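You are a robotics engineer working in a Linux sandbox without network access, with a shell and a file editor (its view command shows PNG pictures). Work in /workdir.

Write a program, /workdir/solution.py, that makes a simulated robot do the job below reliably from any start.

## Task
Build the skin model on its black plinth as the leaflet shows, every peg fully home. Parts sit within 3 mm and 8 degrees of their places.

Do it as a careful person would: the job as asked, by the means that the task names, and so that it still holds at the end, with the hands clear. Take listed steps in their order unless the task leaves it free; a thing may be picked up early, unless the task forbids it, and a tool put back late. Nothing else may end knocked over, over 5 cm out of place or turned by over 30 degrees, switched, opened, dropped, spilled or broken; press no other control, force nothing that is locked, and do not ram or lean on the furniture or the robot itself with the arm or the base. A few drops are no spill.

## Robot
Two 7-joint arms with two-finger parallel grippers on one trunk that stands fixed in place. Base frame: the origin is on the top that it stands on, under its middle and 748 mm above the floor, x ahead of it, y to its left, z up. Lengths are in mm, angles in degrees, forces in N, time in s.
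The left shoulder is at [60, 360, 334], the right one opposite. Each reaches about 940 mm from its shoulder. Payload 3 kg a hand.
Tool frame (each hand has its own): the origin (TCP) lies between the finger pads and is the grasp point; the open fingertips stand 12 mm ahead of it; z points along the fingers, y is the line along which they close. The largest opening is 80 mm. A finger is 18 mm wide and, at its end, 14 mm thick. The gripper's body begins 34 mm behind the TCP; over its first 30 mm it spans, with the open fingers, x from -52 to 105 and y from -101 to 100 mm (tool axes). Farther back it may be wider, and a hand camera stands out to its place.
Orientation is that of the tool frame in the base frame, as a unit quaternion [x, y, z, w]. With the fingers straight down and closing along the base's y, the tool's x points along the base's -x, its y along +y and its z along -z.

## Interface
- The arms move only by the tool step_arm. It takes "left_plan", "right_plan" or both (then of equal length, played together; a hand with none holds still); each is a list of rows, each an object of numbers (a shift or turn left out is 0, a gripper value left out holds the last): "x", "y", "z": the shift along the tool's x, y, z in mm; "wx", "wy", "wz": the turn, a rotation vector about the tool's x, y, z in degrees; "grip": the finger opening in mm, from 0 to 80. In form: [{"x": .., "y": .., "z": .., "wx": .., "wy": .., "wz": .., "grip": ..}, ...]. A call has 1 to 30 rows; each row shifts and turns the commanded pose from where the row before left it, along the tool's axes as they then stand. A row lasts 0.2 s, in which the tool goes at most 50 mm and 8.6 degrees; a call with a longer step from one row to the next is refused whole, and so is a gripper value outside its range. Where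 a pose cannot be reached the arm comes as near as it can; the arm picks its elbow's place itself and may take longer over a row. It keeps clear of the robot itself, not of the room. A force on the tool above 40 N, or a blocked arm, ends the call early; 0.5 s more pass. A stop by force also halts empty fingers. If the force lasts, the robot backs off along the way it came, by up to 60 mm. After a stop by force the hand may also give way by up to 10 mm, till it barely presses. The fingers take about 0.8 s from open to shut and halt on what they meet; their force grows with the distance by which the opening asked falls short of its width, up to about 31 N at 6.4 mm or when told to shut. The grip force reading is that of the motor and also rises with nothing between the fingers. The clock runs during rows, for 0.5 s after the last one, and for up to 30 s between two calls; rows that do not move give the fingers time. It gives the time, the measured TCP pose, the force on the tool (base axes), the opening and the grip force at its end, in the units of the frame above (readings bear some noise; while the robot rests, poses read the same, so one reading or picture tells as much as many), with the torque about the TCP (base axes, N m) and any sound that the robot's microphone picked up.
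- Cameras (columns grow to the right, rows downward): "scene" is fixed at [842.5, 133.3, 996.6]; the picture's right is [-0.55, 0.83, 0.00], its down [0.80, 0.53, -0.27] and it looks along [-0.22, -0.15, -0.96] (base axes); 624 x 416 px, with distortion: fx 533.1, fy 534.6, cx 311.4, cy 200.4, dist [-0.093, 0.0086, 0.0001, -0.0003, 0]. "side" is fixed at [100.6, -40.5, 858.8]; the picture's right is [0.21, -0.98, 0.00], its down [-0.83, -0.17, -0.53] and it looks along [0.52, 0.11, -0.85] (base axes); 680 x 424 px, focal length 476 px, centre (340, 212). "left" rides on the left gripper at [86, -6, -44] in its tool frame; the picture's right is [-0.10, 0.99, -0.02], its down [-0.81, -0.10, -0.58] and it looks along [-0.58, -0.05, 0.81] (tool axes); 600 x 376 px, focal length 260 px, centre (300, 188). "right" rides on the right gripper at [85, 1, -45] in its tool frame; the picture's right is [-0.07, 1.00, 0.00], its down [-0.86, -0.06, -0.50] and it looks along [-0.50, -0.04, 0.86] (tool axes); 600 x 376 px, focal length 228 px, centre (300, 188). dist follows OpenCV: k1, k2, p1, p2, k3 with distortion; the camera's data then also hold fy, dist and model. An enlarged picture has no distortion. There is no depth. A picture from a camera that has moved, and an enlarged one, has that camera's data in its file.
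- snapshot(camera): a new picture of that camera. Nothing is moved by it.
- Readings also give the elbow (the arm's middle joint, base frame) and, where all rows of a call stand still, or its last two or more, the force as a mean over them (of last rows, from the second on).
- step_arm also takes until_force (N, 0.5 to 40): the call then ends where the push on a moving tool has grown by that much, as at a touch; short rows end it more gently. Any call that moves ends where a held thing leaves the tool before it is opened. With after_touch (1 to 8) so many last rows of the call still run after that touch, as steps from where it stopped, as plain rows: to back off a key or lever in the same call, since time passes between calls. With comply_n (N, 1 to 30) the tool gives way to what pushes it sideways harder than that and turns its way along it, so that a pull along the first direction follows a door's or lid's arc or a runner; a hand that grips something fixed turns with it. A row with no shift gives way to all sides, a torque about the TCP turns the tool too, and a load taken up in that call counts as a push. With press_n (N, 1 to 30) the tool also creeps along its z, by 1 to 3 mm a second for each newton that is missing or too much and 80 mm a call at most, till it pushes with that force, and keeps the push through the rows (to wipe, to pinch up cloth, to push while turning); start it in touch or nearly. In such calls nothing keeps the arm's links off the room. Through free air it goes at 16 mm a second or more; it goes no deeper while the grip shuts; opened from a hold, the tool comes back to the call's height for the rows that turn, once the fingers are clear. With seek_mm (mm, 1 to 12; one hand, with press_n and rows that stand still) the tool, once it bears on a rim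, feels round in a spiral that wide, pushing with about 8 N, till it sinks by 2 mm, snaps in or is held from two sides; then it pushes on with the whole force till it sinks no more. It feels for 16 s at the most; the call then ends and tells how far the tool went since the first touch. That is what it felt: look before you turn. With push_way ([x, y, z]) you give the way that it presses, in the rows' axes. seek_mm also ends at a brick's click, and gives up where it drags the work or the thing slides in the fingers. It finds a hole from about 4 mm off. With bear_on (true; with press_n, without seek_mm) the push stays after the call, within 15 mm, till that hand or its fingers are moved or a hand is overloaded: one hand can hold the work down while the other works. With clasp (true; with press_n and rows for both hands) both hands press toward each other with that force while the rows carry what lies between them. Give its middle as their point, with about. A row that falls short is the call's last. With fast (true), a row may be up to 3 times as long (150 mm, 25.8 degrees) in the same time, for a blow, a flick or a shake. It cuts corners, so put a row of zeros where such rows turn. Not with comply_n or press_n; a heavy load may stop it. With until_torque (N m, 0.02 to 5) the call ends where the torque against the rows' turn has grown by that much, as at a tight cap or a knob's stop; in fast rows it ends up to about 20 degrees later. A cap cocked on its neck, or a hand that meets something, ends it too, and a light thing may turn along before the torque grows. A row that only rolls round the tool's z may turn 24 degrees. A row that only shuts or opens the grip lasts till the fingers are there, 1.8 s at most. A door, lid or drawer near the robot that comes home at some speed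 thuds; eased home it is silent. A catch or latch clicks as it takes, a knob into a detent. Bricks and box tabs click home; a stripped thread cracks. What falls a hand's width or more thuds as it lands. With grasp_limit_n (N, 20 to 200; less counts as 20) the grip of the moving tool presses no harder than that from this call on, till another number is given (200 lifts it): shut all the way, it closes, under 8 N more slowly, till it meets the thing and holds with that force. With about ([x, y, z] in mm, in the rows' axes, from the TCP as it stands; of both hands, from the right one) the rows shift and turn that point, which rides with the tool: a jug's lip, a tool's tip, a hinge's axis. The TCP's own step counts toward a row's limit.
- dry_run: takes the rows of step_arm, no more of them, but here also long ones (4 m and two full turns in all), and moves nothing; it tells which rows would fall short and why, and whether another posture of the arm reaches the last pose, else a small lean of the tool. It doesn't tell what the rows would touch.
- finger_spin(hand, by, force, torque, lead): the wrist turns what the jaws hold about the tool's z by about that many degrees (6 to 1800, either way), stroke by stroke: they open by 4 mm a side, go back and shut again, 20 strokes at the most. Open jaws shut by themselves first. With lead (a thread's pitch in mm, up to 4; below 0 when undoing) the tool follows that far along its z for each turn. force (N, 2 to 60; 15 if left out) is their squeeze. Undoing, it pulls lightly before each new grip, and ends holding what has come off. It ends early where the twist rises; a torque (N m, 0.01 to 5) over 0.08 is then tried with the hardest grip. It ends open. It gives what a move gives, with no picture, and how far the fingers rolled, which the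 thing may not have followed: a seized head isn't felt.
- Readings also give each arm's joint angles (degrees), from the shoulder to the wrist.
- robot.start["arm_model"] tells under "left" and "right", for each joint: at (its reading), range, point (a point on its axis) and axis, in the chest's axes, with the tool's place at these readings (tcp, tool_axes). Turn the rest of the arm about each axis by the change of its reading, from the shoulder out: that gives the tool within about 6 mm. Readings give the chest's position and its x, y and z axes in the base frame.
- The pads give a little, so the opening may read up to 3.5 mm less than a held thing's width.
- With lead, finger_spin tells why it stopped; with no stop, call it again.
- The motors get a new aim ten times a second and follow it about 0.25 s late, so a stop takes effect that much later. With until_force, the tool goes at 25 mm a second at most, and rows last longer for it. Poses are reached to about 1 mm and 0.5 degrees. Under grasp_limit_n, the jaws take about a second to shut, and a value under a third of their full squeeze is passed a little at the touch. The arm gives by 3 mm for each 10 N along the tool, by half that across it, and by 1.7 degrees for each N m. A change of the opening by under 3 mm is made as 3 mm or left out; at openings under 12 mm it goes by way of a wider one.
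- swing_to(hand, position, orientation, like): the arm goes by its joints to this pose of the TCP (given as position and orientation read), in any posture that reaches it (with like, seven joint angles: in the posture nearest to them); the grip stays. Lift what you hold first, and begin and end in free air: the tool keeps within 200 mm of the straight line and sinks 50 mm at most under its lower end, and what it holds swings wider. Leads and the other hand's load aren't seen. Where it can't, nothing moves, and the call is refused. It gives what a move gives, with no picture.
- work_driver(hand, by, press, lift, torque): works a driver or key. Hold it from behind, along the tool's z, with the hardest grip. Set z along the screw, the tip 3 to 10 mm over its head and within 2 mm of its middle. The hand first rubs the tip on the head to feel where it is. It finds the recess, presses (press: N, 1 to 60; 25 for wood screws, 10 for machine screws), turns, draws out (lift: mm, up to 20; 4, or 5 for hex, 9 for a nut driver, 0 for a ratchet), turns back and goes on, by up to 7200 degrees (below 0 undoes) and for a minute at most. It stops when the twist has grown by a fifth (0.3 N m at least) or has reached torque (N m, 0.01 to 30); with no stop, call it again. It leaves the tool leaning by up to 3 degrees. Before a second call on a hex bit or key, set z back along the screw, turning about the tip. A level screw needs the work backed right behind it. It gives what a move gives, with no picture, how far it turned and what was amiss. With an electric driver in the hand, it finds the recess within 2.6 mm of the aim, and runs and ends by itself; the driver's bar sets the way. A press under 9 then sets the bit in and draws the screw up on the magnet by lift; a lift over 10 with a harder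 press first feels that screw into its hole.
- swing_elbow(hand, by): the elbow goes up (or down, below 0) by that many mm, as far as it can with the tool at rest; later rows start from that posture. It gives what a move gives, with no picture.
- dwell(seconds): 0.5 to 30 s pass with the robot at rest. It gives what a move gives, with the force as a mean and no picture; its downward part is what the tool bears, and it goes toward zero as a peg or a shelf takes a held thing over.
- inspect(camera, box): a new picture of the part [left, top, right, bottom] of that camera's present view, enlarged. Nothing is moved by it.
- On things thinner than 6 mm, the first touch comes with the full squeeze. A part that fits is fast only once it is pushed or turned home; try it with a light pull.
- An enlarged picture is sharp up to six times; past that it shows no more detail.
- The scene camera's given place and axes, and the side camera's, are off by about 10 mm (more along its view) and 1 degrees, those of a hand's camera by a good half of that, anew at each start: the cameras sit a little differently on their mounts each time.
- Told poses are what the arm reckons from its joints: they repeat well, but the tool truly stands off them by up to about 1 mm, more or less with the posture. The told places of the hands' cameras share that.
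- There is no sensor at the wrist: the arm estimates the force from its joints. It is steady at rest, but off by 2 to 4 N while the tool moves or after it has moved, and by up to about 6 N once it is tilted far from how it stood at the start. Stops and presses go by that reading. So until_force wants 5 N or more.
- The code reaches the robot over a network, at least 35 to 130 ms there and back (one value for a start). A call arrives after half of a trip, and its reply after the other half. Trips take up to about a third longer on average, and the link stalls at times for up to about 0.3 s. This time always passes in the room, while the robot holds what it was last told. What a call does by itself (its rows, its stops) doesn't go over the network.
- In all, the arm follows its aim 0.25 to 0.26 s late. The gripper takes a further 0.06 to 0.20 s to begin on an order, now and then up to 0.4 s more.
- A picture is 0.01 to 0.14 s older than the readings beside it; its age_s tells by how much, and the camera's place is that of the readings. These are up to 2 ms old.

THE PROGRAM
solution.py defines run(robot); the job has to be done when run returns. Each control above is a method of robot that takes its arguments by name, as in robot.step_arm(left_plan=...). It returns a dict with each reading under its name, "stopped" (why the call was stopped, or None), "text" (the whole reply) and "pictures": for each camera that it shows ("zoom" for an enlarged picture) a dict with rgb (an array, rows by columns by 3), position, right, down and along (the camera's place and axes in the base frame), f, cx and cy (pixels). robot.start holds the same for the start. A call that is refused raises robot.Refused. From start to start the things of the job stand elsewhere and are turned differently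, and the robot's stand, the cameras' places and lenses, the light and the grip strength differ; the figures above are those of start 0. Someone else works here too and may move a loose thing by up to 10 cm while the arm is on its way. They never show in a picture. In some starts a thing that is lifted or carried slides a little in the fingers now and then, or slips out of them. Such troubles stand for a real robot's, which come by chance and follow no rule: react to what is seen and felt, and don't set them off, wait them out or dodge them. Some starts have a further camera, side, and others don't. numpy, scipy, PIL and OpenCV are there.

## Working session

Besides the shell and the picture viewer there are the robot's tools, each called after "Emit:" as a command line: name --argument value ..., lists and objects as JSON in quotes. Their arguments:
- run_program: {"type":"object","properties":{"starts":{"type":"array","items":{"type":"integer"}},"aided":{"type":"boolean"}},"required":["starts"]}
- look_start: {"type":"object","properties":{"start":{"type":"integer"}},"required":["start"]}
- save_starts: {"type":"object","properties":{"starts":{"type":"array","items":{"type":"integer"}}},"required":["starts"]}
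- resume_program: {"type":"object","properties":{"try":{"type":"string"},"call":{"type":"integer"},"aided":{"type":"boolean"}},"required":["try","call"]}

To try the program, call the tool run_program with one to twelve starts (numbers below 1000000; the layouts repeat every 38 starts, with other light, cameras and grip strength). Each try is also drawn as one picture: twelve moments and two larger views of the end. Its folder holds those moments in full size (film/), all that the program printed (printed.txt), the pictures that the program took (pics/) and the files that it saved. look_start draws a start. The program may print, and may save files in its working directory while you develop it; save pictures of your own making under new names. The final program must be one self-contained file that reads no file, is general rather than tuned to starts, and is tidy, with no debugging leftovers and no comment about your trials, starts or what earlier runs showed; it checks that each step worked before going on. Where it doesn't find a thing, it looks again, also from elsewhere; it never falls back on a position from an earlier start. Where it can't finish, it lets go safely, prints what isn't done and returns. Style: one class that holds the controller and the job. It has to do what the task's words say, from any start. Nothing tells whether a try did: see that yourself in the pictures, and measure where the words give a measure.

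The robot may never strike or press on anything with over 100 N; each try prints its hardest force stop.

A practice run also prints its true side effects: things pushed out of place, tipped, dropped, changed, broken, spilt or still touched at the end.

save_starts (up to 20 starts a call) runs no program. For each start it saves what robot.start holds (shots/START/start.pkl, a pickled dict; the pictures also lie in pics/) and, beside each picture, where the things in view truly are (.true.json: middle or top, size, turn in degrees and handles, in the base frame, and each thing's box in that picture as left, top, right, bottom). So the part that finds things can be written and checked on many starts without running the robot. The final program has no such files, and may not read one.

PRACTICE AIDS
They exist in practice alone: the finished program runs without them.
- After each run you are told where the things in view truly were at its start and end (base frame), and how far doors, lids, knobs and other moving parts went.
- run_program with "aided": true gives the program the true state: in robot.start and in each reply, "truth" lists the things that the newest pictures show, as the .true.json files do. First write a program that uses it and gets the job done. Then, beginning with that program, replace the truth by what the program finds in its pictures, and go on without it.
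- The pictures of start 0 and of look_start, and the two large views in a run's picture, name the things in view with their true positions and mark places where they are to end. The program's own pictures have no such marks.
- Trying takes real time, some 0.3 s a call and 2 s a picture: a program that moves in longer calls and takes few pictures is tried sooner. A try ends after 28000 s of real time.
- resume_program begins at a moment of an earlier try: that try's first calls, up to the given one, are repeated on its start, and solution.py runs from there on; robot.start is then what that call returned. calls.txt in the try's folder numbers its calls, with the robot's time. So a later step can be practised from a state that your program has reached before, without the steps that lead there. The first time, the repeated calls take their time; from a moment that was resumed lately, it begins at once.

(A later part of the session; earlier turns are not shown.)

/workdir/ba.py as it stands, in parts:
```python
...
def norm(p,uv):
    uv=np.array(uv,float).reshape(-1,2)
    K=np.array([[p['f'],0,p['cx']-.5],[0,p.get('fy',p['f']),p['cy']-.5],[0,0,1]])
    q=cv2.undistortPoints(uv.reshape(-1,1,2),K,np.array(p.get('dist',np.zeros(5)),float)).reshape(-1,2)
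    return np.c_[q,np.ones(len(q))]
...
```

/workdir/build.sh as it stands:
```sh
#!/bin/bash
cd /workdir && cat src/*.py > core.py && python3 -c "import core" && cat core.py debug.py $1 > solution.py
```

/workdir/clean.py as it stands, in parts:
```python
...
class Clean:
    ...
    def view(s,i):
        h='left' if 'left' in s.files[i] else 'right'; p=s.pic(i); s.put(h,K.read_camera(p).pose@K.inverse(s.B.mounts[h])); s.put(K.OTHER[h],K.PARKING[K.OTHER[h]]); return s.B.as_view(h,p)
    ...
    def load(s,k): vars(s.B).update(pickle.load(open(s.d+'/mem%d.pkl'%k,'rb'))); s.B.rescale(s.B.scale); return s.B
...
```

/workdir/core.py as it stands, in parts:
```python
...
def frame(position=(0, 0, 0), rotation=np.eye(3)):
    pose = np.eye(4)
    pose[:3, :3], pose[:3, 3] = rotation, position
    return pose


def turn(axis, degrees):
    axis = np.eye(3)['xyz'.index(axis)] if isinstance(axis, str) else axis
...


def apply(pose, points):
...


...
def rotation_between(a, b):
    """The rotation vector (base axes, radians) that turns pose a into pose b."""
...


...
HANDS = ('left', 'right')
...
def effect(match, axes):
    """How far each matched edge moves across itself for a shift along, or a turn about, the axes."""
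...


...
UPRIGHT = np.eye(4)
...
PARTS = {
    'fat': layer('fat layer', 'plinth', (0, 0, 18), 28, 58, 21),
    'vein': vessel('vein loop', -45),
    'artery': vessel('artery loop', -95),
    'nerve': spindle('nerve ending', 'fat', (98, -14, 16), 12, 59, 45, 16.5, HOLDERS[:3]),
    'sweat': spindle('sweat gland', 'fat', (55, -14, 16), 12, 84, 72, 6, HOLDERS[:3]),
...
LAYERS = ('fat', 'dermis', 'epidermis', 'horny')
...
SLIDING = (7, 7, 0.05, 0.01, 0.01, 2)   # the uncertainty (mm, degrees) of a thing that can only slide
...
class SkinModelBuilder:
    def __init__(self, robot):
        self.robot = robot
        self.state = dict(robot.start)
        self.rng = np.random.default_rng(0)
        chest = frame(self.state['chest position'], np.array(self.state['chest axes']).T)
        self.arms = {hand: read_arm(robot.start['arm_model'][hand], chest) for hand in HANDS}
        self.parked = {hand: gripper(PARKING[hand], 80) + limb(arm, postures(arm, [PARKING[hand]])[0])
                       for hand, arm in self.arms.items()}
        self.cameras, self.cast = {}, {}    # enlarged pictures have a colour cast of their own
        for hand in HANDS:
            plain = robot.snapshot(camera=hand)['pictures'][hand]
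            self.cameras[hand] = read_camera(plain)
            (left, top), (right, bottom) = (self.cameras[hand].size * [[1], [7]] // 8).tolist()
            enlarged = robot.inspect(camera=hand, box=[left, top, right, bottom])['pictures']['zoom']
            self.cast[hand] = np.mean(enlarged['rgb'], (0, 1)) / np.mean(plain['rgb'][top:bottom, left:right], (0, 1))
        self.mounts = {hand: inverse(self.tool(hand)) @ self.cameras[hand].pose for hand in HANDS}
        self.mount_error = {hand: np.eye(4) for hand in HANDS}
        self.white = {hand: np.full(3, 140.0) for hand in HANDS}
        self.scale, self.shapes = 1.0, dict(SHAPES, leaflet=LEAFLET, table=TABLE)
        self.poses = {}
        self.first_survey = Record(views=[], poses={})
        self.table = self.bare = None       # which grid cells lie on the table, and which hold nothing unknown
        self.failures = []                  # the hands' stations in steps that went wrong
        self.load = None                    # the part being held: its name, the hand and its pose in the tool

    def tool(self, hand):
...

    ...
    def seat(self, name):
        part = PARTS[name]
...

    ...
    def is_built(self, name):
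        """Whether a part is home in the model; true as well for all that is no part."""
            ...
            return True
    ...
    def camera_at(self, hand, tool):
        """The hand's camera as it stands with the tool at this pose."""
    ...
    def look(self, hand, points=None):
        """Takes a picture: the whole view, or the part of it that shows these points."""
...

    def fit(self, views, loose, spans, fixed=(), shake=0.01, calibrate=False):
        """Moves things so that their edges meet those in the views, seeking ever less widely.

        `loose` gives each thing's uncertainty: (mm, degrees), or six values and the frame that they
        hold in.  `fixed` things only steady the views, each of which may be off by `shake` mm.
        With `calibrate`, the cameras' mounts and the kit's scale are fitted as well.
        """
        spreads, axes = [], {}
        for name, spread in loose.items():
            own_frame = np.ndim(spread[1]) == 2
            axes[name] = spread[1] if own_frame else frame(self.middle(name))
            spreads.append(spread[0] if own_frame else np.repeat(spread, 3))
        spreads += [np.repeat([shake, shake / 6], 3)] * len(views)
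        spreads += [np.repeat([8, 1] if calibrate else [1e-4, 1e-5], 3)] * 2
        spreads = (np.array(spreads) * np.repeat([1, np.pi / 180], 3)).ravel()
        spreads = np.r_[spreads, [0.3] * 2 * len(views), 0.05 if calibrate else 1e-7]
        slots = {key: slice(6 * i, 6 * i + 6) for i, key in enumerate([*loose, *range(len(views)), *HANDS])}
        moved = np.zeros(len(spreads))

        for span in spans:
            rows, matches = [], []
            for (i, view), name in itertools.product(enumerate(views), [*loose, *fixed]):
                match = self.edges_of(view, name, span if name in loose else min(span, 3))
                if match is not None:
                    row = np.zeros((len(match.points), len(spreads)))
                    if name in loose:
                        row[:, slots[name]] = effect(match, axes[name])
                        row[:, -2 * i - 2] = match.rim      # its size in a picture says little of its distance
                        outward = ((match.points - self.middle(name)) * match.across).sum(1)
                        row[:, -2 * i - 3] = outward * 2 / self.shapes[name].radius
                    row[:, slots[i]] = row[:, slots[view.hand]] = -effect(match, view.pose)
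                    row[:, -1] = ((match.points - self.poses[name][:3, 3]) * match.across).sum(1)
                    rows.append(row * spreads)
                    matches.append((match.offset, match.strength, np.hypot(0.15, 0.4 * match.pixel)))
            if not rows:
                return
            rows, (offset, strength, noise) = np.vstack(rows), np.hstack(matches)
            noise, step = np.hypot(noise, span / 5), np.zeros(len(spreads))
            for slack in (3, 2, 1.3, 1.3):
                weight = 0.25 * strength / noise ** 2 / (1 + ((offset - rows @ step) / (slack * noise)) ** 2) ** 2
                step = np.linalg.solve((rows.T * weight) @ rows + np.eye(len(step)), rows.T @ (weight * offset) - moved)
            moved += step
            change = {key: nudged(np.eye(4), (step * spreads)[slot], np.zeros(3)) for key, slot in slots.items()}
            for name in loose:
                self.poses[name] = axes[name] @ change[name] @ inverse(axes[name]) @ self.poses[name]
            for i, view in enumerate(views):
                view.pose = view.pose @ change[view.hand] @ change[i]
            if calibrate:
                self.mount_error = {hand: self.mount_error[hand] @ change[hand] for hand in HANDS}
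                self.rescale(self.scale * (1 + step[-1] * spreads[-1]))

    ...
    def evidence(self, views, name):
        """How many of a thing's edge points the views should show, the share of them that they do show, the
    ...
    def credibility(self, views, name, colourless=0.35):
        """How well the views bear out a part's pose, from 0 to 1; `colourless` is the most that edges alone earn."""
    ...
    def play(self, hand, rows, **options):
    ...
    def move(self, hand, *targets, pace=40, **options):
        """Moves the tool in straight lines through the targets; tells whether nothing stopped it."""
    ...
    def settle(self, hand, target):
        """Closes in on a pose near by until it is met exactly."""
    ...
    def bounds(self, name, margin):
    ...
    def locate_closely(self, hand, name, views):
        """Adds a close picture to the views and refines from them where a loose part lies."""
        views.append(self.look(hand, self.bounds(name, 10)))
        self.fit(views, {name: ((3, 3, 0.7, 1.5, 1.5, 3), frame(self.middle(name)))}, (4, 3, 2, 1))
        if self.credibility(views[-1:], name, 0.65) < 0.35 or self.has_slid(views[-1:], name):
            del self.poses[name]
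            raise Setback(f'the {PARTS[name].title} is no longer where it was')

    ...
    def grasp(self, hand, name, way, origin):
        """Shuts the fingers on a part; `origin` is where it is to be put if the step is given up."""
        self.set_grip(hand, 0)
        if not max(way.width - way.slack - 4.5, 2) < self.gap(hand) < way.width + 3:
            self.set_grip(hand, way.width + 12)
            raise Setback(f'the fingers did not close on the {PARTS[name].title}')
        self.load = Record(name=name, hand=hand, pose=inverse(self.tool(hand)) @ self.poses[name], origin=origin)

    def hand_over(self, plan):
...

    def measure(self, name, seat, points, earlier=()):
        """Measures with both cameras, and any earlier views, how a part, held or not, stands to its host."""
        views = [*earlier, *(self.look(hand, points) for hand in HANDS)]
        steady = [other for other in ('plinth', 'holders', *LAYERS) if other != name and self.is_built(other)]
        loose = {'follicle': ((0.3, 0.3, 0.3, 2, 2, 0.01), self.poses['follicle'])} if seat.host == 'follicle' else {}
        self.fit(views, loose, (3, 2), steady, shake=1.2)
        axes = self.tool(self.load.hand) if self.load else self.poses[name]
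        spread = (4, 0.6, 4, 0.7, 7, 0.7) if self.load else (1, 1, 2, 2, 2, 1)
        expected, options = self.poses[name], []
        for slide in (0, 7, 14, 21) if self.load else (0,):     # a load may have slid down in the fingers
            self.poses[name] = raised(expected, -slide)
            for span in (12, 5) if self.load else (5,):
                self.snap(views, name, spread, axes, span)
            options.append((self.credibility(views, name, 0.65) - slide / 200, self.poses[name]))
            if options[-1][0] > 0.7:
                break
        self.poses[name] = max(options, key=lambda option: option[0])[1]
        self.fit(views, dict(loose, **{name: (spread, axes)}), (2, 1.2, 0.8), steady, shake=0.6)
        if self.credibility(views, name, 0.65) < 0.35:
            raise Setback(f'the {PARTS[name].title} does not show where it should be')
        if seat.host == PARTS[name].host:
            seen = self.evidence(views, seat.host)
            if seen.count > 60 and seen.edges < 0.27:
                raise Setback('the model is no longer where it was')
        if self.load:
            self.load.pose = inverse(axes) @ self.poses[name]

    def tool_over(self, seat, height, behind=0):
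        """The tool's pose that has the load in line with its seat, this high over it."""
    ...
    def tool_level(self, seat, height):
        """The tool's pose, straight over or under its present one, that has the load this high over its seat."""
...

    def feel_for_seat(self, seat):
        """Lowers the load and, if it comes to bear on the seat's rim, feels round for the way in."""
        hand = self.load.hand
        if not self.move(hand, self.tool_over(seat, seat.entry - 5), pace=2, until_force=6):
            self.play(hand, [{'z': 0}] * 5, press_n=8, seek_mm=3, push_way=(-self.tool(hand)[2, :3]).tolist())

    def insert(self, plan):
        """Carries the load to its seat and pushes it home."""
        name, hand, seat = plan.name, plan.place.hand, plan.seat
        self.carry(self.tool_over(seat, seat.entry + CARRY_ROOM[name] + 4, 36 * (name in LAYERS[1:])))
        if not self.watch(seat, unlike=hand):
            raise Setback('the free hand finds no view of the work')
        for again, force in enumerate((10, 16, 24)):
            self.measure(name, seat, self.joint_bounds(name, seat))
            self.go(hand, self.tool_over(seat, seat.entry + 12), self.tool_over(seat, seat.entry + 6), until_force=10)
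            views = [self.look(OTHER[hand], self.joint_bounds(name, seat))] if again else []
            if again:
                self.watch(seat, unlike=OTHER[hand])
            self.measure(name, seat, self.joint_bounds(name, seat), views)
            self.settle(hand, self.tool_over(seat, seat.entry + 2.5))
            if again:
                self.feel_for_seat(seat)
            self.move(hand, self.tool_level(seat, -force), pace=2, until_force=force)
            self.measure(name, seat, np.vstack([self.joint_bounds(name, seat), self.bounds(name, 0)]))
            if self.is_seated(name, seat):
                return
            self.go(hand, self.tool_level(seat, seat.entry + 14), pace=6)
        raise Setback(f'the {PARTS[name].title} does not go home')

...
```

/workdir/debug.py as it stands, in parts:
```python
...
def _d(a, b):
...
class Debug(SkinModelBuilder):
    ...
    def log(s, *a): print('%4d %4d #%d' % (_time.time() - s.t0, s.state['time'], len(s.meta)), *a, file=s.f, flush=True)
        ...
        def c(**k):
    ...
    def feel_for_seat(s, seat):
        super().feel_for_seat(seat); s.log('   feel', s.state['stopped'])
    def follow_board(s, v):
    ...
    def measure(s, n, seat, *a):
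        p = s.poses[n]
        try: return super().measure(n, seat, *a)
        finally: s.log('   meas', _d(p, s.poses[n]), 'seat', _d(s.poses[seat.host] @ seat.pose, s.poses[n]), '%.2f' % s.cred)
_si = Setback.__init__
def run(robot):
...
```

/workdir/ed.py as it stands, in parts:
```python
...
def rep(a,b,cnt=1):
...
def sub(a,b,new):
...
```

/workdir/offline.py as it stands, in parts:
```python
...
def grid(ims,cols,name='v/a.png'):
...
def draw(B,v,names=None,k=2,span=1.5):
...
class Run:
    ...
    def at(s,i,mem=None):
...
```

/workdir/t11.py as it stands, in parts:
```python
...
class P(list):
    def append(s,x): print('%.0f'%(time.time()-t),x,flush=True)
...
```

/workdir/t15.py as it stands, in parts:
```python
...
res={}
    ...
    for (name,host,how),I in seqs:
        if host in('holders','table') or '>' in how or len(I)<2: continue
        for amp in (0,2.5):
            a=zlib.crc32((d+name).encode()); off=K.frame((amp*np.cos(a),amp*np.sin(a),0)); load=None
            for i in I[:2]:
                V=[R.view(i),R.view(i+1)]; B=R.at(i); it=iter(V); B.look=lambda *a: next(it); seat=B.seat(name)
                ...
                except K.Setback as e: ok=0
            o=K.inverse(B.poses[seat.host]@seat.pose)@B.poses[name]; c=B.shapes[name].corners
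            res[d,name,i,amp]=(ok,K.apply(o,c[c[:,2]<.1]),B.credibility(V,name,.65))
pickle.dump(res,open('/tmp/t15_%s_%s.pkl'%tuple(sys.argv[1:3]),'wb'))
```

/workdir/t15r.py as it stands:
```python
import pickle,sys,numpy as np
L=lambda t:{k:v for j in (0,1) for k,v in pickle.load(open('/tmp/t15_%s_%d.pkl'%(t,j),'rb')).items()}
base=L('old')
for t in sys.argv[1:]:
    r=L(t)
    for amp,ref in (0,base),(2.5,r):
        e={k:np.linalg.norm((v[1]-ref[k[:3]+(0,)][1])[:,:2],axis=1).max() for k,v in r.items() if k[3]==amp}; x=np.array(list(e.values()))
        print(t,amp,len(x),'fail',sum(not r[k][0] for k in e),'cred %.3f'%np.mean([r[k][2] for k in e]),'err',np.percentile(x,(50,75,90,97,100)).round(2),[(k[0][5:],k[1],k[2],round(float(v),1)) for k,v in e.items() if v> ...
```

View /workdir/v/b.png

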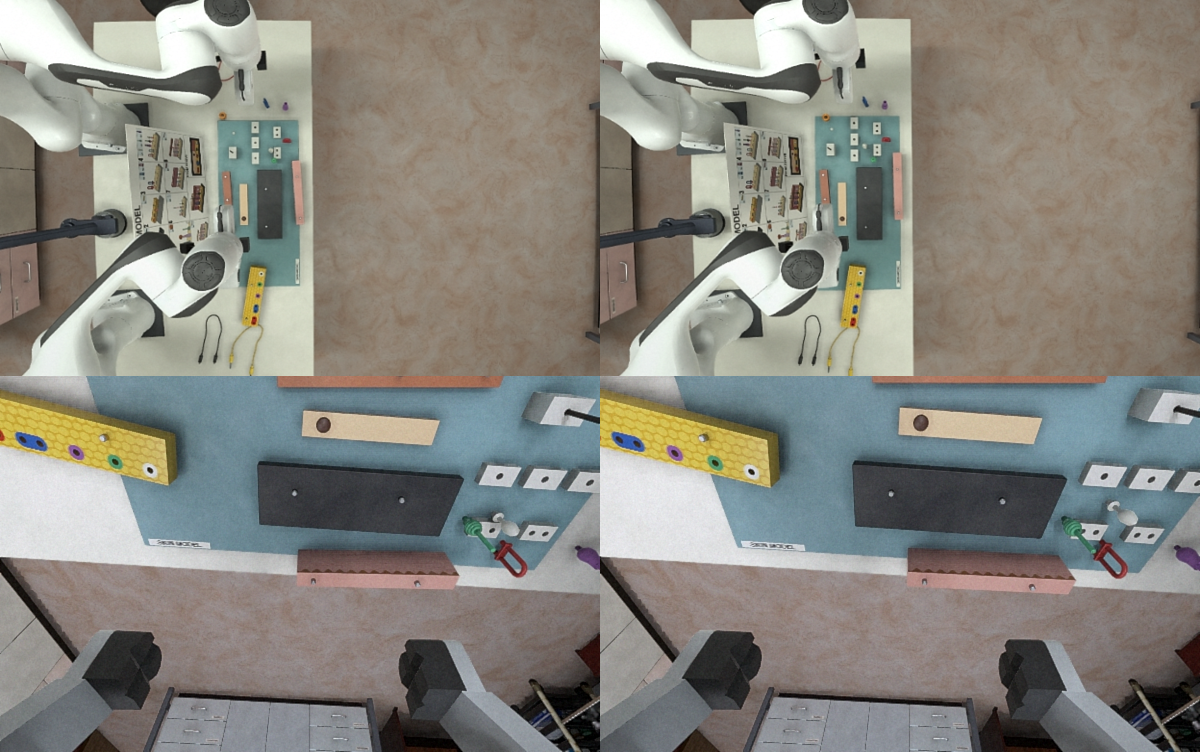

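```bash
cd /workdir && cat > a.py <<'E'
from ed import *
rep("def fit(self, views, loose, spans, fixed=(), shake=0.01, calibrate=False):","def fit(self, views, loose, spans, fixed=(), riders=(), shake=0.01, calibrate=False):")
rep("""        With `calibrate`, the cameras' mounts and the kit's scale are fitted as well.
""","""        `riders` go with the plinth.  With `calibrate`, the cameras' mounts and the kit's scale are fitted too.
""")
rep("""                    row[:, slots[i]] = row[:, slots[view.hand]]""","""                    if name in riders:
                        row[:, slots['plinth']] = effect(match, axes['plinth'])
                    row[:, slots[i]] = row[:, slots[view.hand]]""")
rep("""            for name in loose:
                self.poses[name] = axes[name] @ change[name] @ inverse(axes[name]) @ self.poses[name]
""","""            for name, mover in [*zip(loose, loose), *((rider, 'plinth') for rider in riders)]:
                self.poses[name] = axes[mover] @ change[mover] @ inverse(axes[mover]) @ self.poses[name]
""")
rep("span if name in loose else min(span, 3))","span)")
sub("    def measure(self","        axes = self.tool(self.load.hand)",'''    def measure(self, name, seat, points, earlier=()):
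        """Measures with both cameras, and any earlier views, how a part, held or not, stands to its host."""
        latest = {hand: self.look(hand, points) for hand in HANDS}
        views, built = [*earlier, *latest.values()], [part for part in PARTS if part != name and self.is_built(part)]
        steady = ['holders', *(part for part in built if part in LAYERS)]
        loose = {'follicle': ((0.3, 0.3, 0.3, 2, 2, 0.01), self.poses['follicle'])} if seat.host == 'follicle' else {}
        self.fit(views, dict(loose, plinth=(np.divide(SLIDING, PAR[0]), self.poses['plinth'])), PAR[2], steady, built, PAR[1])
        if self.load:
            self.poses[name] = latest[self.load.hand].pose @ self.load.in_view
''')
rep("(2, 1.2, 0.8), steady, shake=0.6)","(2, 1.2, 0.8), ['plinth', *steady], shake=0.6)")
rep("""            self.load.pose = inverse(axes) @ self.poses[name]
""","""            self.load.pose = inverse(axes) @ self.poses[name]
            self.load.in_view = inverse(latest[self.load.hand].pose) @ self.poses[name]
""")
rep("""pose=inverse(self.tool(hand)) @ self.poses[name], origin=origin)
""","""origin=origin, pose=inverse(self.tool(hand)) @ self.poses[name],
                           in_view=inverse(self.camera_at(hand, self.tool(hand)).pose) @ self.poses[name])
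""")
rep("# the part being held: its name, the hand and its pose in the tool","# the part being held, with its pose to the tool and to the camera")
E
python3 a.py && ./build.sh && sed -i 's/^res={}/res={}; K.PAR=eval(sys.argv[3])/' t15.py && export OMP_NUM_THREADS=1 OPENBLAS_NUM_THREADS=1 && f(){ python3 t15.py $1 0 "$2" & python3 t15.py $1 1 "$2"; wait; } && f a "(3,1.0,(5,3,2))" && f b "(3,0.7,(5,4,3,2))" && f c "(1000,1.2,(3,2))" && f d "(1,0.7,(7,5,3,2))"; python3 t15r.py old a b c d
```

```text
old 0 154 fail 0 cred 0.862 err [0. 0. 0. 0. 0.] []
old 2.5 154 fail 0 cred 0.838 err [0.67 1.37 2.19 3.01 4.29] [('028_start35', 'dermis', 123, 2.5), ('028_start37', 'fat', 32, 1.6), ('028_start37', 'sweat', 100, 1.9), ('028_start37', 'dermis', 148, 2.4), ('028_start67', 'fat', 32, 1.9), ('028_start67', 'sweat', 80, 1.6), ('029_start39', 'nerve', 89, 1.7), ('029_start39', 'dermis', 156, 2.1)]
a 0 154 fail 0 cred 0.862 err [0.12 0.31 0.71 0.98 1.9 ] [('028_start67', 'fat', 32, 1.8), ('029_start39', 'fat', 53, 1.9)]
a 2.5 154 fail 0 cred 0.854 err [0.07 0.16 0.61 1.41 4.86] [('028_start67', 'fat', 32, 4.9), ('028_start36', 'artery', 72, 3.2), ('029_start41', 'nerve', 88, 3.0), ('029_start55', 'fat', 22, 3.0), ('029_start61', 'fat', 43, 1.5)]
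b 0 154 fail 0 cred 0.862 err [0.14 0.35 0.78 1.1  1.9 ] [('028_start67', 'fat', 32, 1.8), ('029_start39', 'fat', 53, 1.9)]
b 2.5 154 fail 0 cred 0.858 err [0.05 0.13 0.37 1.04 5.6 ] [('028_start67', 'fat', 32, 5.6), ('029_start59', 'fat', 27, 2.5)]
c 0 154 fail 0 cred 0.863 err [0.06 0.13 0.21 0.32 0.74] []
c 2.5 154 fail 0 cred 0.841 err [0.65 1.39 2.01 3.03 4.25] [('028_start35', 'fat', 27, 2.0), ('028_start35', 'dermis', 123, 2.7), ('028_start37', 'fat', 32, 1.6), ('028_start37', 'sweat', 100, 1.7), ('028_start37', 'dermis', 148, 2.3), ('028_start67', 'fat', 32, 1.8), ('028_start67', 'sweat', 80, 1.5), ('029_start39', 'nerve', 89, 1.7)]
d 0 154 fail 0 cred 0.862 err [0.13 0.35 0.67 1.29 1.96] [('028_start67', 'fat', 32, 1.8), ('029_start39', 'fat', 53, 2.0), ('029_start51', 'fat', 51, 1.8)]
d 2.5 154 fail 0 cred 0.859 err [0.05 0.12 0.26 0.94 5.  ] [('028_start67', 'fat', 32, 5.0)]
```

```bash
cd /workdir && cat > a.py <<'E'
from offline import *
ims=[]
for d,name,i0 in (('028_start67','fat',32),('029_start39','fat',53)):
  R=Run(d); print(''.join([l for l in open(R.d+'/dbg.txt') if re.search('#(%d|%d|%d|%d) '%(i0,i0+2,i0+4,i0+6),l)]))
  for K.PAR in (1000,1.2,(3,2)),(1,0.7,(7,5,3,2)):
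    load=None
    for i in (i0-2,i0):
        V=[R.view(i),R.view(i+1)]; B=R.at(i); it=iter(V); B.look=lambda *a: next(it); seat=B.seat(name); p=B.poses['plinth']
        if not load: load=B.load; load.in_view=K.inverse(B.camera_at(load.hand,K.UPRIGHT).pose)@load.pose
        B.load=load; B.poses[name]=B.tool(load.hand)@load.pose; B.measure(name,seat,None)
    D=lambda a,b:np.r_[(K.inverse(a)@b)[:3,3],np.degrees(K.rotation_between(K.UPRIGHT,K.inverse(a)@b))].round(1)
    print(D(p,B.poses['plinth']),D(B.poses[seat.host]@seat.pose,B.poses[name]),B.evidence(V,'plinth').edges,B.evidence(V,'fat').edges)
    ims+=[draw(B,v,['plinth','holders','fat'],1.5) for v in V]
grid(ims,2)
E
python3 a.py
```

```text
 726  228 #32    meas [-0.3  0.9 -0.3 -0.  -0.  -0.1] seat [-0.6  1.9 31.7  0.  -0.3  0. ] 0.93
 730  230 #34    meas [ 0.1 -0.5  0.8  0.2  0.1  0.1] seat [-0.4 -0.6 14.5  0.2  0.6  0.2] 0.95
 742  234 #34    stop right stopped in row 9 (right hand): the force on the tool changed by as much as  [588.3  53.3  45.1] [1.2 0.8 0.8]
 743  237 #36    meas [-0.2  0.3 -0.7 -0.2 -0.3 -0.1] seat [-0.2  0.3  0.4 -0.4 -0.1 -0. ] 0.96
 747  240 #38    meas [-0.5 -0.5  0.8 -0.1  0.2  0.1] seat [-0.7 -0.1  1.2 -0.4  0.1  0. ] 0.98
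 750  244 #38 PLAN vein->fat l c0.2 x0 z61 p0 o23/23 [546.7 402.5  30.4]

[-0.  0.  0. -0. -0. -0.] [-0.3 -0.6 14.5  0.3  0.6  0.2] 0.6591301872518235 0.9455977642073512
[-0.8  1.   0.   0.   0.  -0.4] [-0.6 -1.8 13.7  0.2  0.5  0.5] 0.7535331260565792 0.9496351063632471
 903  338 #53    meas [-0.7 -0.6  0.6 -0.1  0.1  0.1] seat [-0.2 -0.6 33.  -0.6  0.2  0.1] 0.96
 906  339 #55    meas [-0.2  0.  -0.  -0.1  0.2  0. ] seat [-0.2 -0.4 13.7  0.1  0.3  0.1] 0.96
 915  344 #55    stop right stopped in row 8 (right hand): the force on the tool changed by as much as  [575.8  42.9  47.6] [-0.2 -1.1 -1.6]
 916  346 #57    meas [ 0.2  1.1 -0.6  0.  -0.2 -0.1] seat [ 0.1  0.8 -0.5  0.   0.   0. ] 0.97
 920  349 #59    meas [ 0.5 -1.1  0.8 -0.   0.1 -0. ] seat [ 0.6 -0.3  0.4 -0.   0.1  0. ] 0.93
 923  354 #59 PLAN vein->fat l c0.2 x0 z62 p0 o23/23 [584.3 419.   28.4]

[-0. -0.  0. -0. -0. -0.] [-0.2 -0.4 13.7  0.1  0.3  0.1] 0.6142614151197892 0.959456027731011
[-1.   1.  -0.   0.   0.  -0.3] [ 0.9 -1.3 14.1  0.1  0.4  0.4] 0.8247258203400797 0.9615144971810593
```

View /workdir/v/a.png

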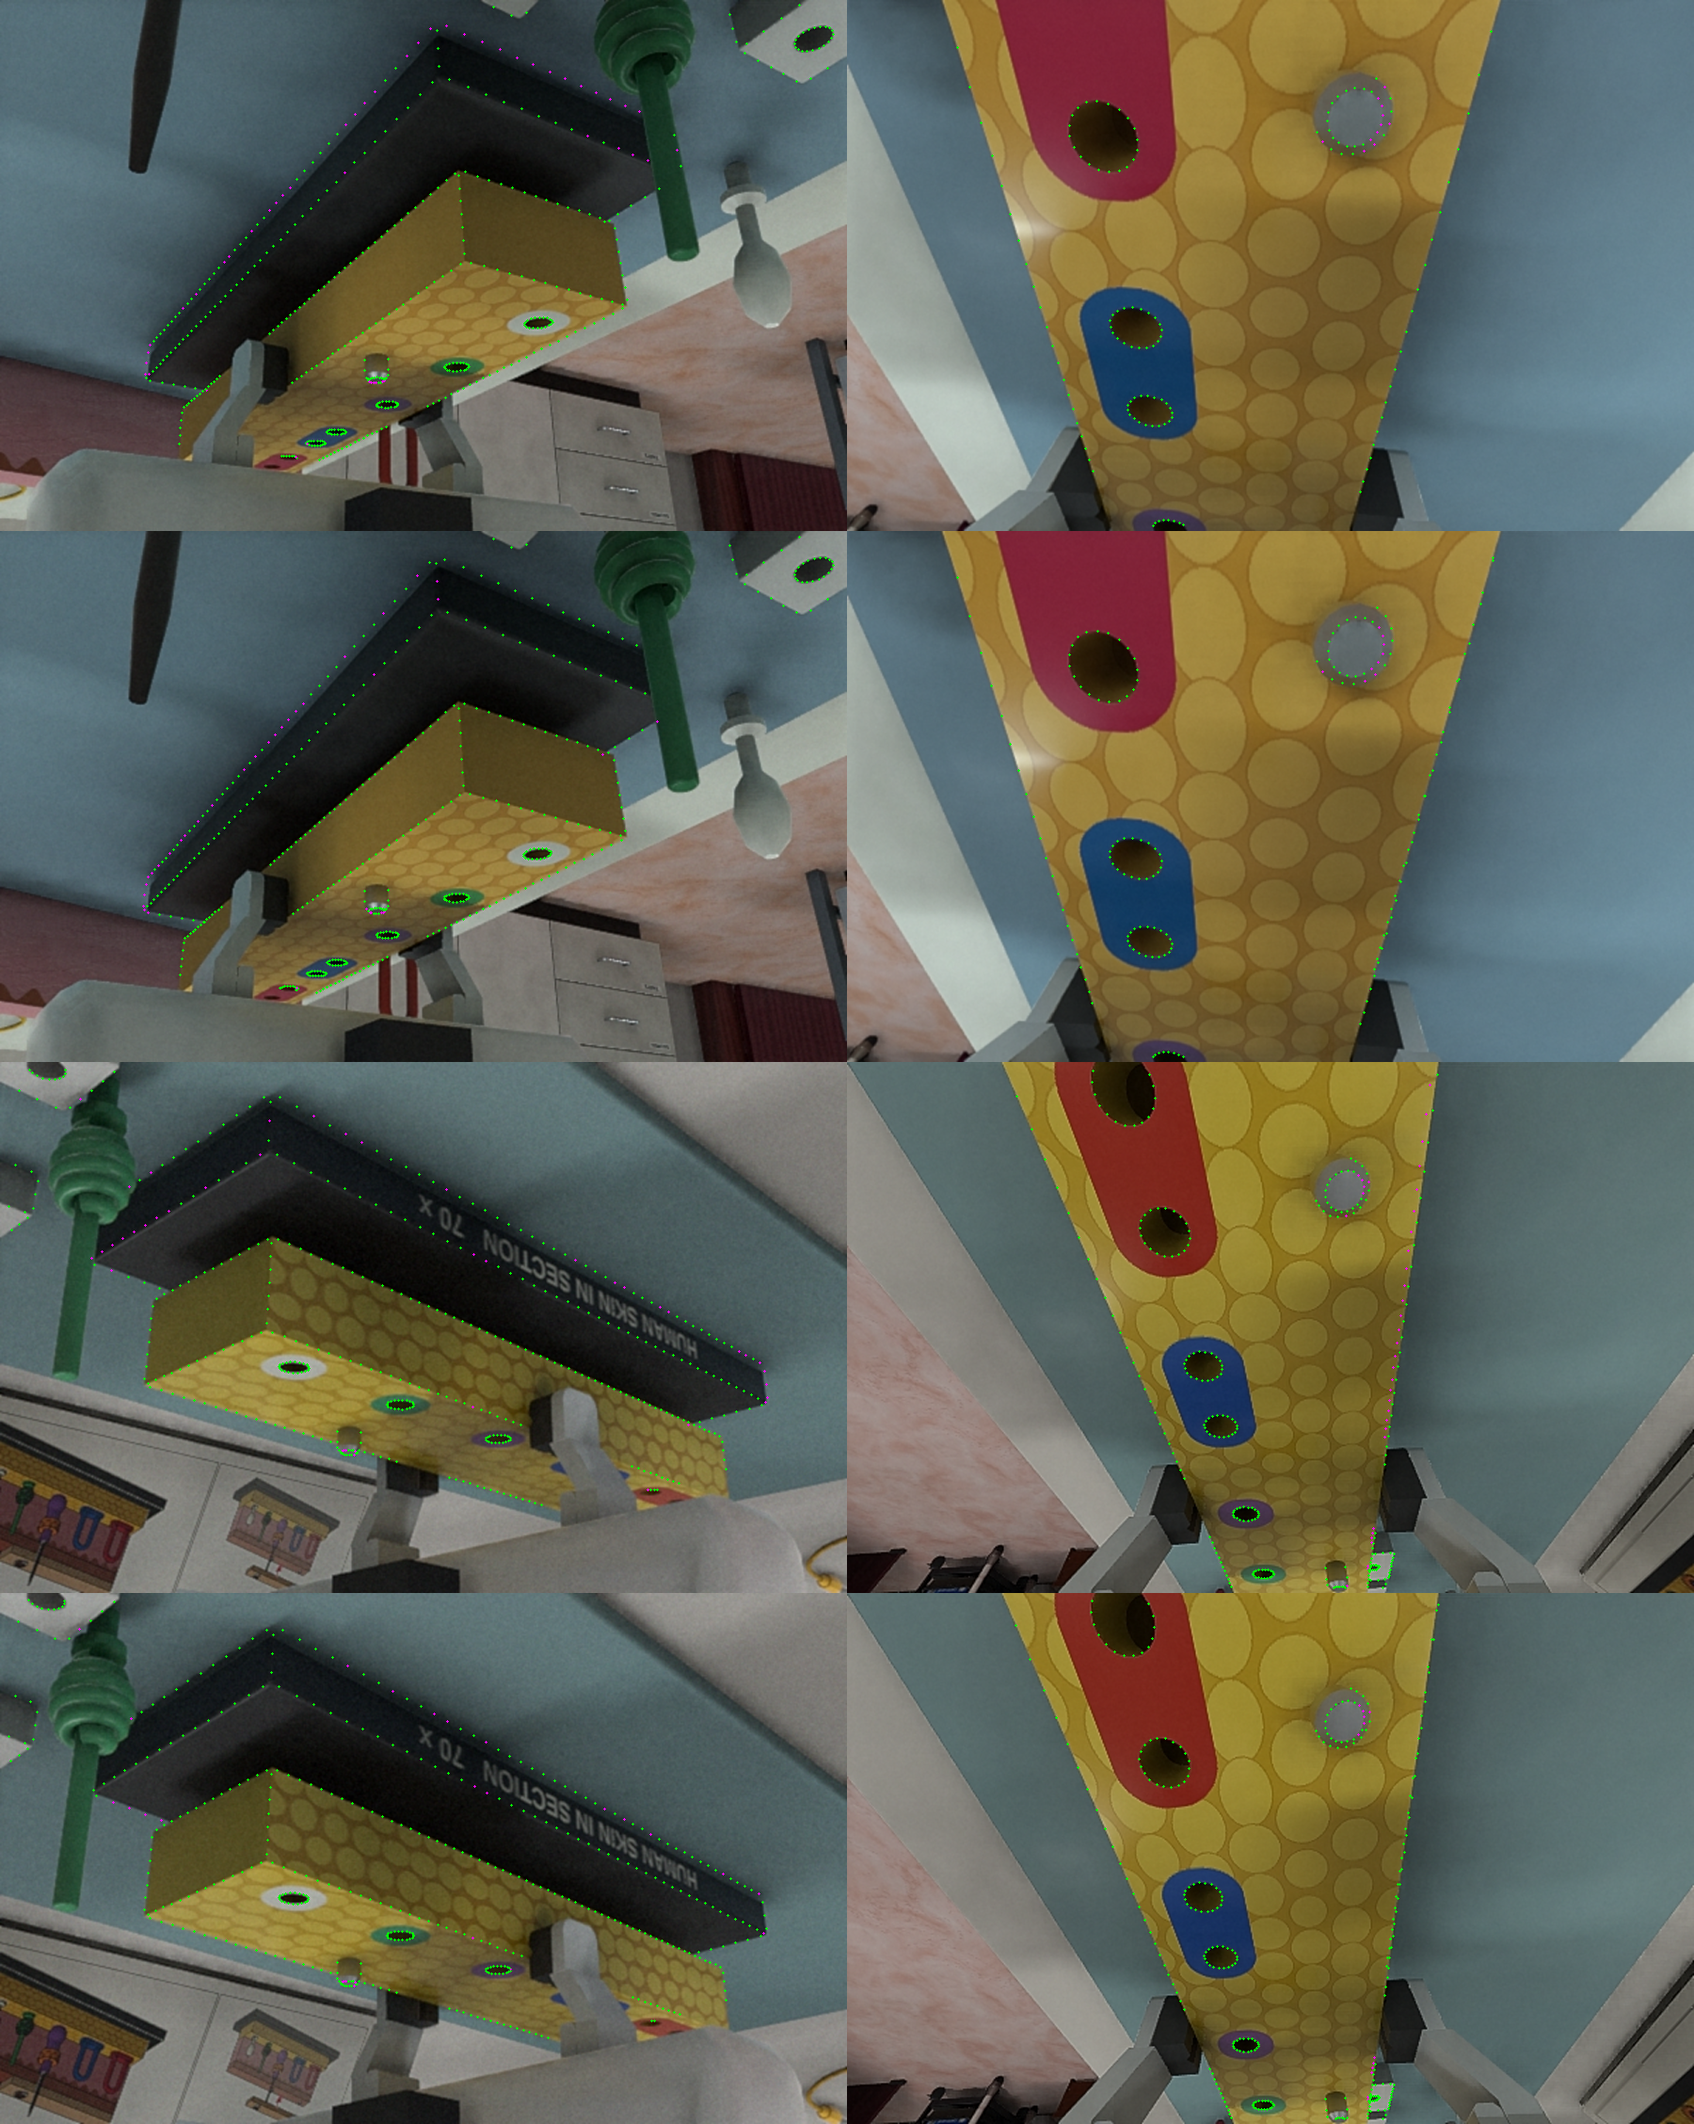

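```bash
cd /workdir && cat > a.py <<'E'
from ed import *
rep("""        self.fit(views, dict(loose, plinth=(np.divide(SLIDING, PAR[0]), self.poses['plinth'])), PAR[2], steady, built, PAR[1])
""","""        slide = np.multiply(SLIDING, PAR[0] if built else 0.001)
        self.fit(views, dict(loose, plinth=(slide, self.poses['plinth'])), PAR[2], steady, built, PAR[1])
""")
s=open('t15.py').read()
s=s.replace("for i in I[:2]:","for i in I[:3]:").replace("or len(I)<2:","or len(I)!=3:")
s=s.replace("""            o=K.inverse(B.poses[seat""","""                o=K.inverse(B.poses[seat""").replace("""            res[d,name,i,amp]=(ok,K.apply(o,c[c[:,2]<.1]),B.credibility(V,name,.65))""","""                res[d,name,i,amp]=(ok,K.apply(o,c[c[:,2]<.1])-c[c[:,2]<.1],B.credibility(V,name,.65),I.index(i),o[:2,3],B.evidence(V,host).edges)""")
open('t15.py','w').write(s)
E
python3 a.py; cat > t15r.py <<'E'
import pickle,sys,numpy as np
L=lambda t:{k:v for j in (0,1) for k,v in pickle.load(open('/tmp/t15_%s_%d.pkl'%(t,j),'rb')).items()}
base=L('old')
for t in sys.argv[1:]:
    r=L(t)
    for amp,ref in (0,base),(2.5,r):
        e={k:np.linalg.norm((v[1]-ref[k[:3]+(0,)][1])[:,:2],axis=1).max() for k,v in r.items() if k[3]==amp and v[3]==1}; x=np.array(list(e.values()))
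        home=[np.hypot(*v[4]) for k,v in r.items() if k[3]==amp and v[3]==2]
        print(t,amp,len(x),'fail',sum(not v[0] for v in r.values()),'cred %.3f host %.3f'%tuple(np.mean([(r[k][2],r[k][5]) for k in e],0)),'home',np.percentile(home,(50,90,100)).round(2),'err',np.percentile(x,(50,75,90,97,100)).round(2),[(k[0][5:],k[1],k[2],round(float(v),1)) for k,v in e.items() if v>1.2][:4])
E
export OMP_NUM_THREADS=1 OPENBLAS_NUM_THREADS=1; f(){ python3 t15.py $1 0 "$2" & python3 t15.py $1 1 "$2"; wait; }; cp /tmp/core_old.py core.py; f old 0; ./build.sh; f a "(.3,1.2,(5,3,2))" && f b "(.5,0.8,(6,4,2))"; python3 t15r.py old a b
```

```text
old 0 147 fail 0 cred 0.864 host 0.869 home [0.49 0.96 1.97] err [0. 0. 0. 0. 0.] []
old 2.5 147 fail 0 cred 0.839 host 0.774 home [0.93 2.24 4.83] err [0.7  1.4  2.23 3.02 4.29] [('028_start35', 'dermis', 123, 2.5), ('028_start37', 'fat', 32, 1.6), ('028_start37', 'sweat', 100, 1.9), ('028_start37', 'dermis', 148, 2.4)]
a 0 147 fail 0 cred 0.863 host 0.878 home [0.47 1.05 2.  ] err [0.11 0.21 0.49 0.71 1.15] []
a 2.5 147 fail 0 cred 0.860 host 0.869 home [0.5  1.29 3.77] err [0.07 0.18 0.65 1.67 3.15] [('028_start35', 'fat', 27, 1.8), ('028_start37', 'fat', 32, 1.6), ('028_start67', 'fat', 32, 1.7), ('029_start51', 'fat', 51, 1.6)]
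b 0 147 fail 0 cred 0.865 host 0.875 home [0.49 1.   2.99] err [0.11 0.29 0.47 0.86 1.32] [('028_start35', 'dermis', 123, 1.3)]
b 2.5 147 fail 0 cred 0.860 host 0.874 home [0.5  1.25 2.18] err [0.05 0.13 0.37 1.54 1.99] [('028_start35', 'fat', 27, 1.8), ('028_start37', 'fat', 32, 1.9), ('028_start67', 'fat', 32, 1.6), ('029_start51', 'fat', 51, 1.4)]
```

```bash
cd /workdir && cat > a.py <<'E'
from ed import *
sub("    def measure(self","        axes = self.tool(self.load.hand)",'''    def measure(self, name, seat, points, earlier=()):
        """Measures with both cameras, and any earlier views, how a part, held or not, stands to its host."""
        latest = {hand: self.look(hand, points) for hand in HANDS}
        views, built = [*earlier, *latest.values()], [part for part in PARTS if part != name and self.is_built(part)]
        steady = ['plinth', 'holders', *(part for part in built if part in LAYERS)]
        loose = {'follicle': ((0.3, 0.3, 0.3, 2, 2, 0.01), self.poses['follicle'])} if seat.host == 'follicle' else {}
        model = {'plinth': (np.multiply(SLIDING, 0.3), self.poses['plinth'])} if built else {}      # pushes shift it
        self.fit(views, dict(loose, **model), (5, 3, 2), steady, built, shake=1.2)
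        if self.load:
            self.poses[name] = latest[self.load.hand].pose @ self.load.in_view
''')
rep("['plinth', *steady], shake=0.6)","steady, shake=0.6)")
rep("itertools.product(enumerate(views), [*loose, *fixed])","itertools.product(enumerate(views), sorted({*loose, *fixed}))")
sub("    def feel_for_seat(self","    def insert(self",'''    def feel_for_seat(self, seat):
        """Lowers the load.  If it comes to bear on the seat's rim, tries a little to each side, then feels round."""
        hand, sides = self.load.hand, [frame(0.8 * turn('z', angle)[:3, 0]) for angle in (0, 144, 288, 72, 216)]
        for shift in UPRIGHT, *sides, UPRIGHT:
            self.move(hand, self.tool_level(seat, seat.entry + 3))
            self.settle(hand, shift @ self.tool_over(seat, seat.entry + 2.5))
            if self.move(hand, self.tool_level(seat, seat.entry - 5), pace=2, until_force=7):
                return
        self.play(hand, [{'z': 0}] * 5, press_n=8, seek_mm=4, push_way=(-self.tool(hand)[2, :3]).tolist())

''')
rep("""            self.settle(hand, self.tool_over(seat, seat.entry + 2.5))
            if again:
                self.feel_for_seat(seat)
""","""            if again:
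                self.feel_for_seat(seat)
            else:
                self.settle(hand, self.tool_over(seat, seat.entry + 2.5))
""")
rep('''        """Adds a close picture to the views and refines from them where a loose part lies."""
        views.append(self.look(hand, self.bounds(name, 10)))
''','''        """Adds a close picture to the views and refines from them where a loose part lies, if it is in sight."""
        views.append(self.look(hand, self.bounds(name, 10)))
        if self.evidence(views[-1:], name).count < 40:
            return
''')
s=open('debug.py').read()
s=s.replace("super().feel_for_seat(seat); s.log('   feel', s.state['stopped'])","s.log('   FEEL'); super().feel_for_seat(seat); s.log('   felt', s.state['stopped'])")
s=s.replace("""        p = s.poses[n]
        try: return super().measure""","""        p = s.poses[n]; q = s.poses['plinth']
        try: return super().measure""").replace("""s.poses[n]), '%.2f' % s.cred)
_si""","""s.poses[n]), '%.2f' % s.cred, 'pl', _d(q, s.poses['plinth'])[[0, 1, 5]])
_si""")
open('debug.py','w').write(s)
E
python3 a.py; sed -i 's/; K.PAR=eval(sys.argv\[3\])//' t15.py; cat /tmp/x.py; ./build.sh /tmp/x.py; awk 'length>120' core.py; cat d.sh; cat > a.py <<'E'
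from offline import *
# counts in close looks
out=[]
for d in sorted(glob.glob('runs/02[789]*')):
    R=Run(d[5:])
    for l in open(d+'/dbg.txt'):
        m=re.search(r'PLAN (\w+)->(\w+) (\S+)',l)
        if m: name=m.group(1)
        m=re.search(r'#(\d+) +close',l)
        if m:
            i=int(m.group(1))-1; v=R.view(i); out.append((R.B.evidence([v],name).count,name))
print(len(out),sorted(out)[:25])
E
python3 a.py
```

```text
ROUNDS = 10
#!/bin/bash
grep -v "detect.*cred 0.[6-9]" runs/$1/dbg.txt | sed -E 's/stopped in row ([0-9]+) \([a-z]+ hand\): /r\1 /; s/the force on the tool changed by as much as[a-z ]*/touch /; s/ +/ /g; s/\[ /[/g; s/ \]/]/g; s/-0\.([] ])/0\1/g; s/([0-9])\.([] ])/\1\2/g; s/([-[ ])0\./\1./g; s/unbuilt .(.[a-z]*.).*/next \1/; s/^ ?[0-9]+ [0-9]+ //' | cut -c1-140
493 [(71, 'artery'), (71, 'nerve'), (72, 'nerve'), (73, 'nerve'), (73, 'nerve'), (75, 'nerve'), (77, 'horny'), (77, 'nerve'), (77, 'nerve'), (77, 'nerve'), (79, 'dermis'), (79, 'hair'), (79, 'nerve'), (79, 'nerve'), (79, 'nerve'), (80, 'hair'), (80, 'hair'), (80, 'hair'), (80, 'hair'), (80, 'hair'), (80, 'hair'), (80, 'hair'), (80, 'hair'), (80, 'hair'), (80, 'nerve')]
```

```bash
cd /workdir && python3 -c "
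from ed import *
rep('name).count < 40:','name).count < 55:')" && ./build.sh /tmp/x.py
```

```text
(no output)
```

Emit:
run_program --starts '[3003,7007,8008,9009,12345,23456]'

```text
start 3003: the simulator could not run this start; take another

start 7007: the simulator could not run this start; take another

start 8008: the simulator could not run this start; take another

start 9009: the simulator could not run this start; take another

start 12345: the simulator could not run this start; take another

start 23456: the simulator could not run this start; take another
```

```bash
cd /workdir; df -h /workdir /tmp | cat; free -m; du -sh runs shots /tmp 2>/dev/null; ls runs | tail -8; ls -la runs/031* 2>/dev/null | head -20; python3 -c "import solution; print('imports')"; ps aux --sort=-%mem | head -5 | cut -c1-150
```

```text
Filesystem      Size  Used Avail Use% Mounted on
/dev/vda        252G  9.5G   72G  12% /
/dev/vda        252G  9.5G   72G  12% /
               total        used        free      shared  buff/cache   available
Mem:            3984         389        3385          13         481        3594
Swap:              0           0           0
7.9G	runs
103M	shots
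6.0M	/tmp
030_start5005
030_start6006
032_start12345
032_start23456
032_start3003
032_start7007
032_start8008
032_start9009
imports
USER       PID %CPU %MEM    VSZ   RSS TTY      STAT START   TIME COMMAND
root         1  0.3  0.3  67352 14464 ?        S<Ll Jan04   6:26 /process_api --firecracker-init --addr 0.0.0.0:2024 --max-ws-buffer-size 32768 --bloc
agent    15744  0.0  0.1   7112  4236 ?        R    20:19   0:00 ps aux --sort=-%mem
agent      450  0.0  0.0   6224  3716 ?        Ss   Jan04   0:00 bash /dev/fd/3
```

```bash
cd /workdir && for d in runs/032*; do echo $d $(ls $d) $(ls $d/pics 2>/dev/null | wc -l); tail -n 2 $d/dbg.txt 2>/dev/null | cut -c1-170; done; ls -la --time-style=full-iso runs/032_start3003 runs/032_start23456; ls -d runs/03[01]*
```

```text
runs/032_start12345 dbg.txt pics printed.txt solution.py start.pkl 370
1322  779 #172    meas [-0.3  0.2 -0.2  0.7 -0.2 -0. ] seat [-0.8  0.5 -0.4  0.5 -0.2 -0.2] 0.89 pl [-0.2 -0.1  0. ]
1328  791 #172 survey
runs/032_start23456 dbg.txt pics printed.txt solution.py start.pkl 370
1304  819 #175    meas [ 0.1 -0.3 -0.3 -0.6 -0.1  0.1] seat [-0.5 -0.1  0.2 -0.8  0.  -0. ] 0.87 pl [-0.3 -0.4 -0. ]
1309  822 #177    meas [ 0.2  1.3 -0.4  2.2 -0.   0. ] seat [-0.2  0.7 -0.3  1.3  0.   0.1] 0.92 pl [-0.1  0.5 -0. ]
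runs/032_start3003 dbg.txt pics printed.txt solution.py start.pkl 302
1324  710 #142    close [ 0.   0.2 -0.1  0.3  0.1  0. ] 0.88
1331  719 #143    grasp 26.6 27.0 ev 0.89 88
runs/032_start7007 dbg.txt pics printed.txt solution.py start.pkl 298
1301  739 #130 SETBACK there is no room to fit the oil gland
1301  739 #130 survey
runs/032_start8008 dbg.txt pics printed.txt solution.py start.pkl 274
1335  732 #129    meas [-0.1  0.1  0.1  0.2 -0.8  0.6] seat [0.  0.2 0.3 0.2 0.  0.6] 0.81 pl [ 0.1  0.  -0. ]
1378  736 #129 PLAN sweat->fat l c0.1 x0 z71 p0 o22/22 [568.5 184.8  49. ]
runs/032_start9009 dbg.txt pics printed.txt solution.py start.pkl 310
1311  734 #145    meas [-0.2  0.8 -1.3  0.3  0.5 -0. ] seat [ 0.7  1.1 28.7 -0.1  0.3  0.5] 0.79 pl [-0.5  1.4 -0.1]
1314  735 #147    meas [-0.7  0.8  0.   0.   0.   0.1] seat [ 0.2  0.2 17.2  0.2 -0.1 -0.1] 0.77 pl [ 0.7  0.2 -0. ]
runs/032_start23456:
total 208
drwxr-xr-x   4 agent agent   4096 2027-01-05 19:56:53.662774158 +0000 .
drwxr-xr-x 124 agent agent   4096 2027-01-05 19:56:50.370774037 +0000 ..
drwxr-xr-x   2 agent agent  36864 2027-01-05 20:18:42.233699947 +0000 .link
-rw-r--r--   1 agent agent  12205 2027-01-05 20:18:41.002821940 +0000 dbg.txt
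drwxr-xr-x   2 agent agent  16384 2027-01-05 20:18:40.696549868 +0000 pics
-rw-r--r--   1 agent agent     59 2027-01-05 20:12:37.606808658 +0000 printed.txt
-rw-r--r--   1 agent agent 125578 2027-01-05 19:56:50.375728519 +0000 solution.py
-rw-r--r--   1 agent agent   3393 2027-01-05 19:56:53.667816563 +0000 start.pkl

runs/032_start3003:
total 196
drwxr-xr-x   4 agent agent   4096 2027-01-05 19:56:23.534773057 +0000 .
drwxr-xr-x 124 agent agent   4096 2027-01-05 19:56:50.370774037 +0000 ..
drwxr-xr-x   2 agent agent  32768 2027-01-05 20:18:35.851382837 +0000 .link
-rw-r--r--   1 agent agent  10973 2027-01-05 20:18:32.854821642 +0000 dbg.txt
drwxr-xr-x   2 agent agent  12288 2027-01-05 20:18:31.187680855 +0000 pics
-rw-r--r--   1 agent agent      0 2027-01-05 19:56:20.833411510 +0000 printed.txt
-rw-r--r--   1 agent agent 125578 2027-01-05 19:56:20.543663897 +0000 solution.py
-rw-r--r--   1 agent agent   3395 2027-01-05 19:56:23.539666489 +0000 start.pkl
runs/030_start1001
runs/030_start2002
runs/030_start3003
runs/030_start4004
runs/030_start5005
runs/030_start6006
```

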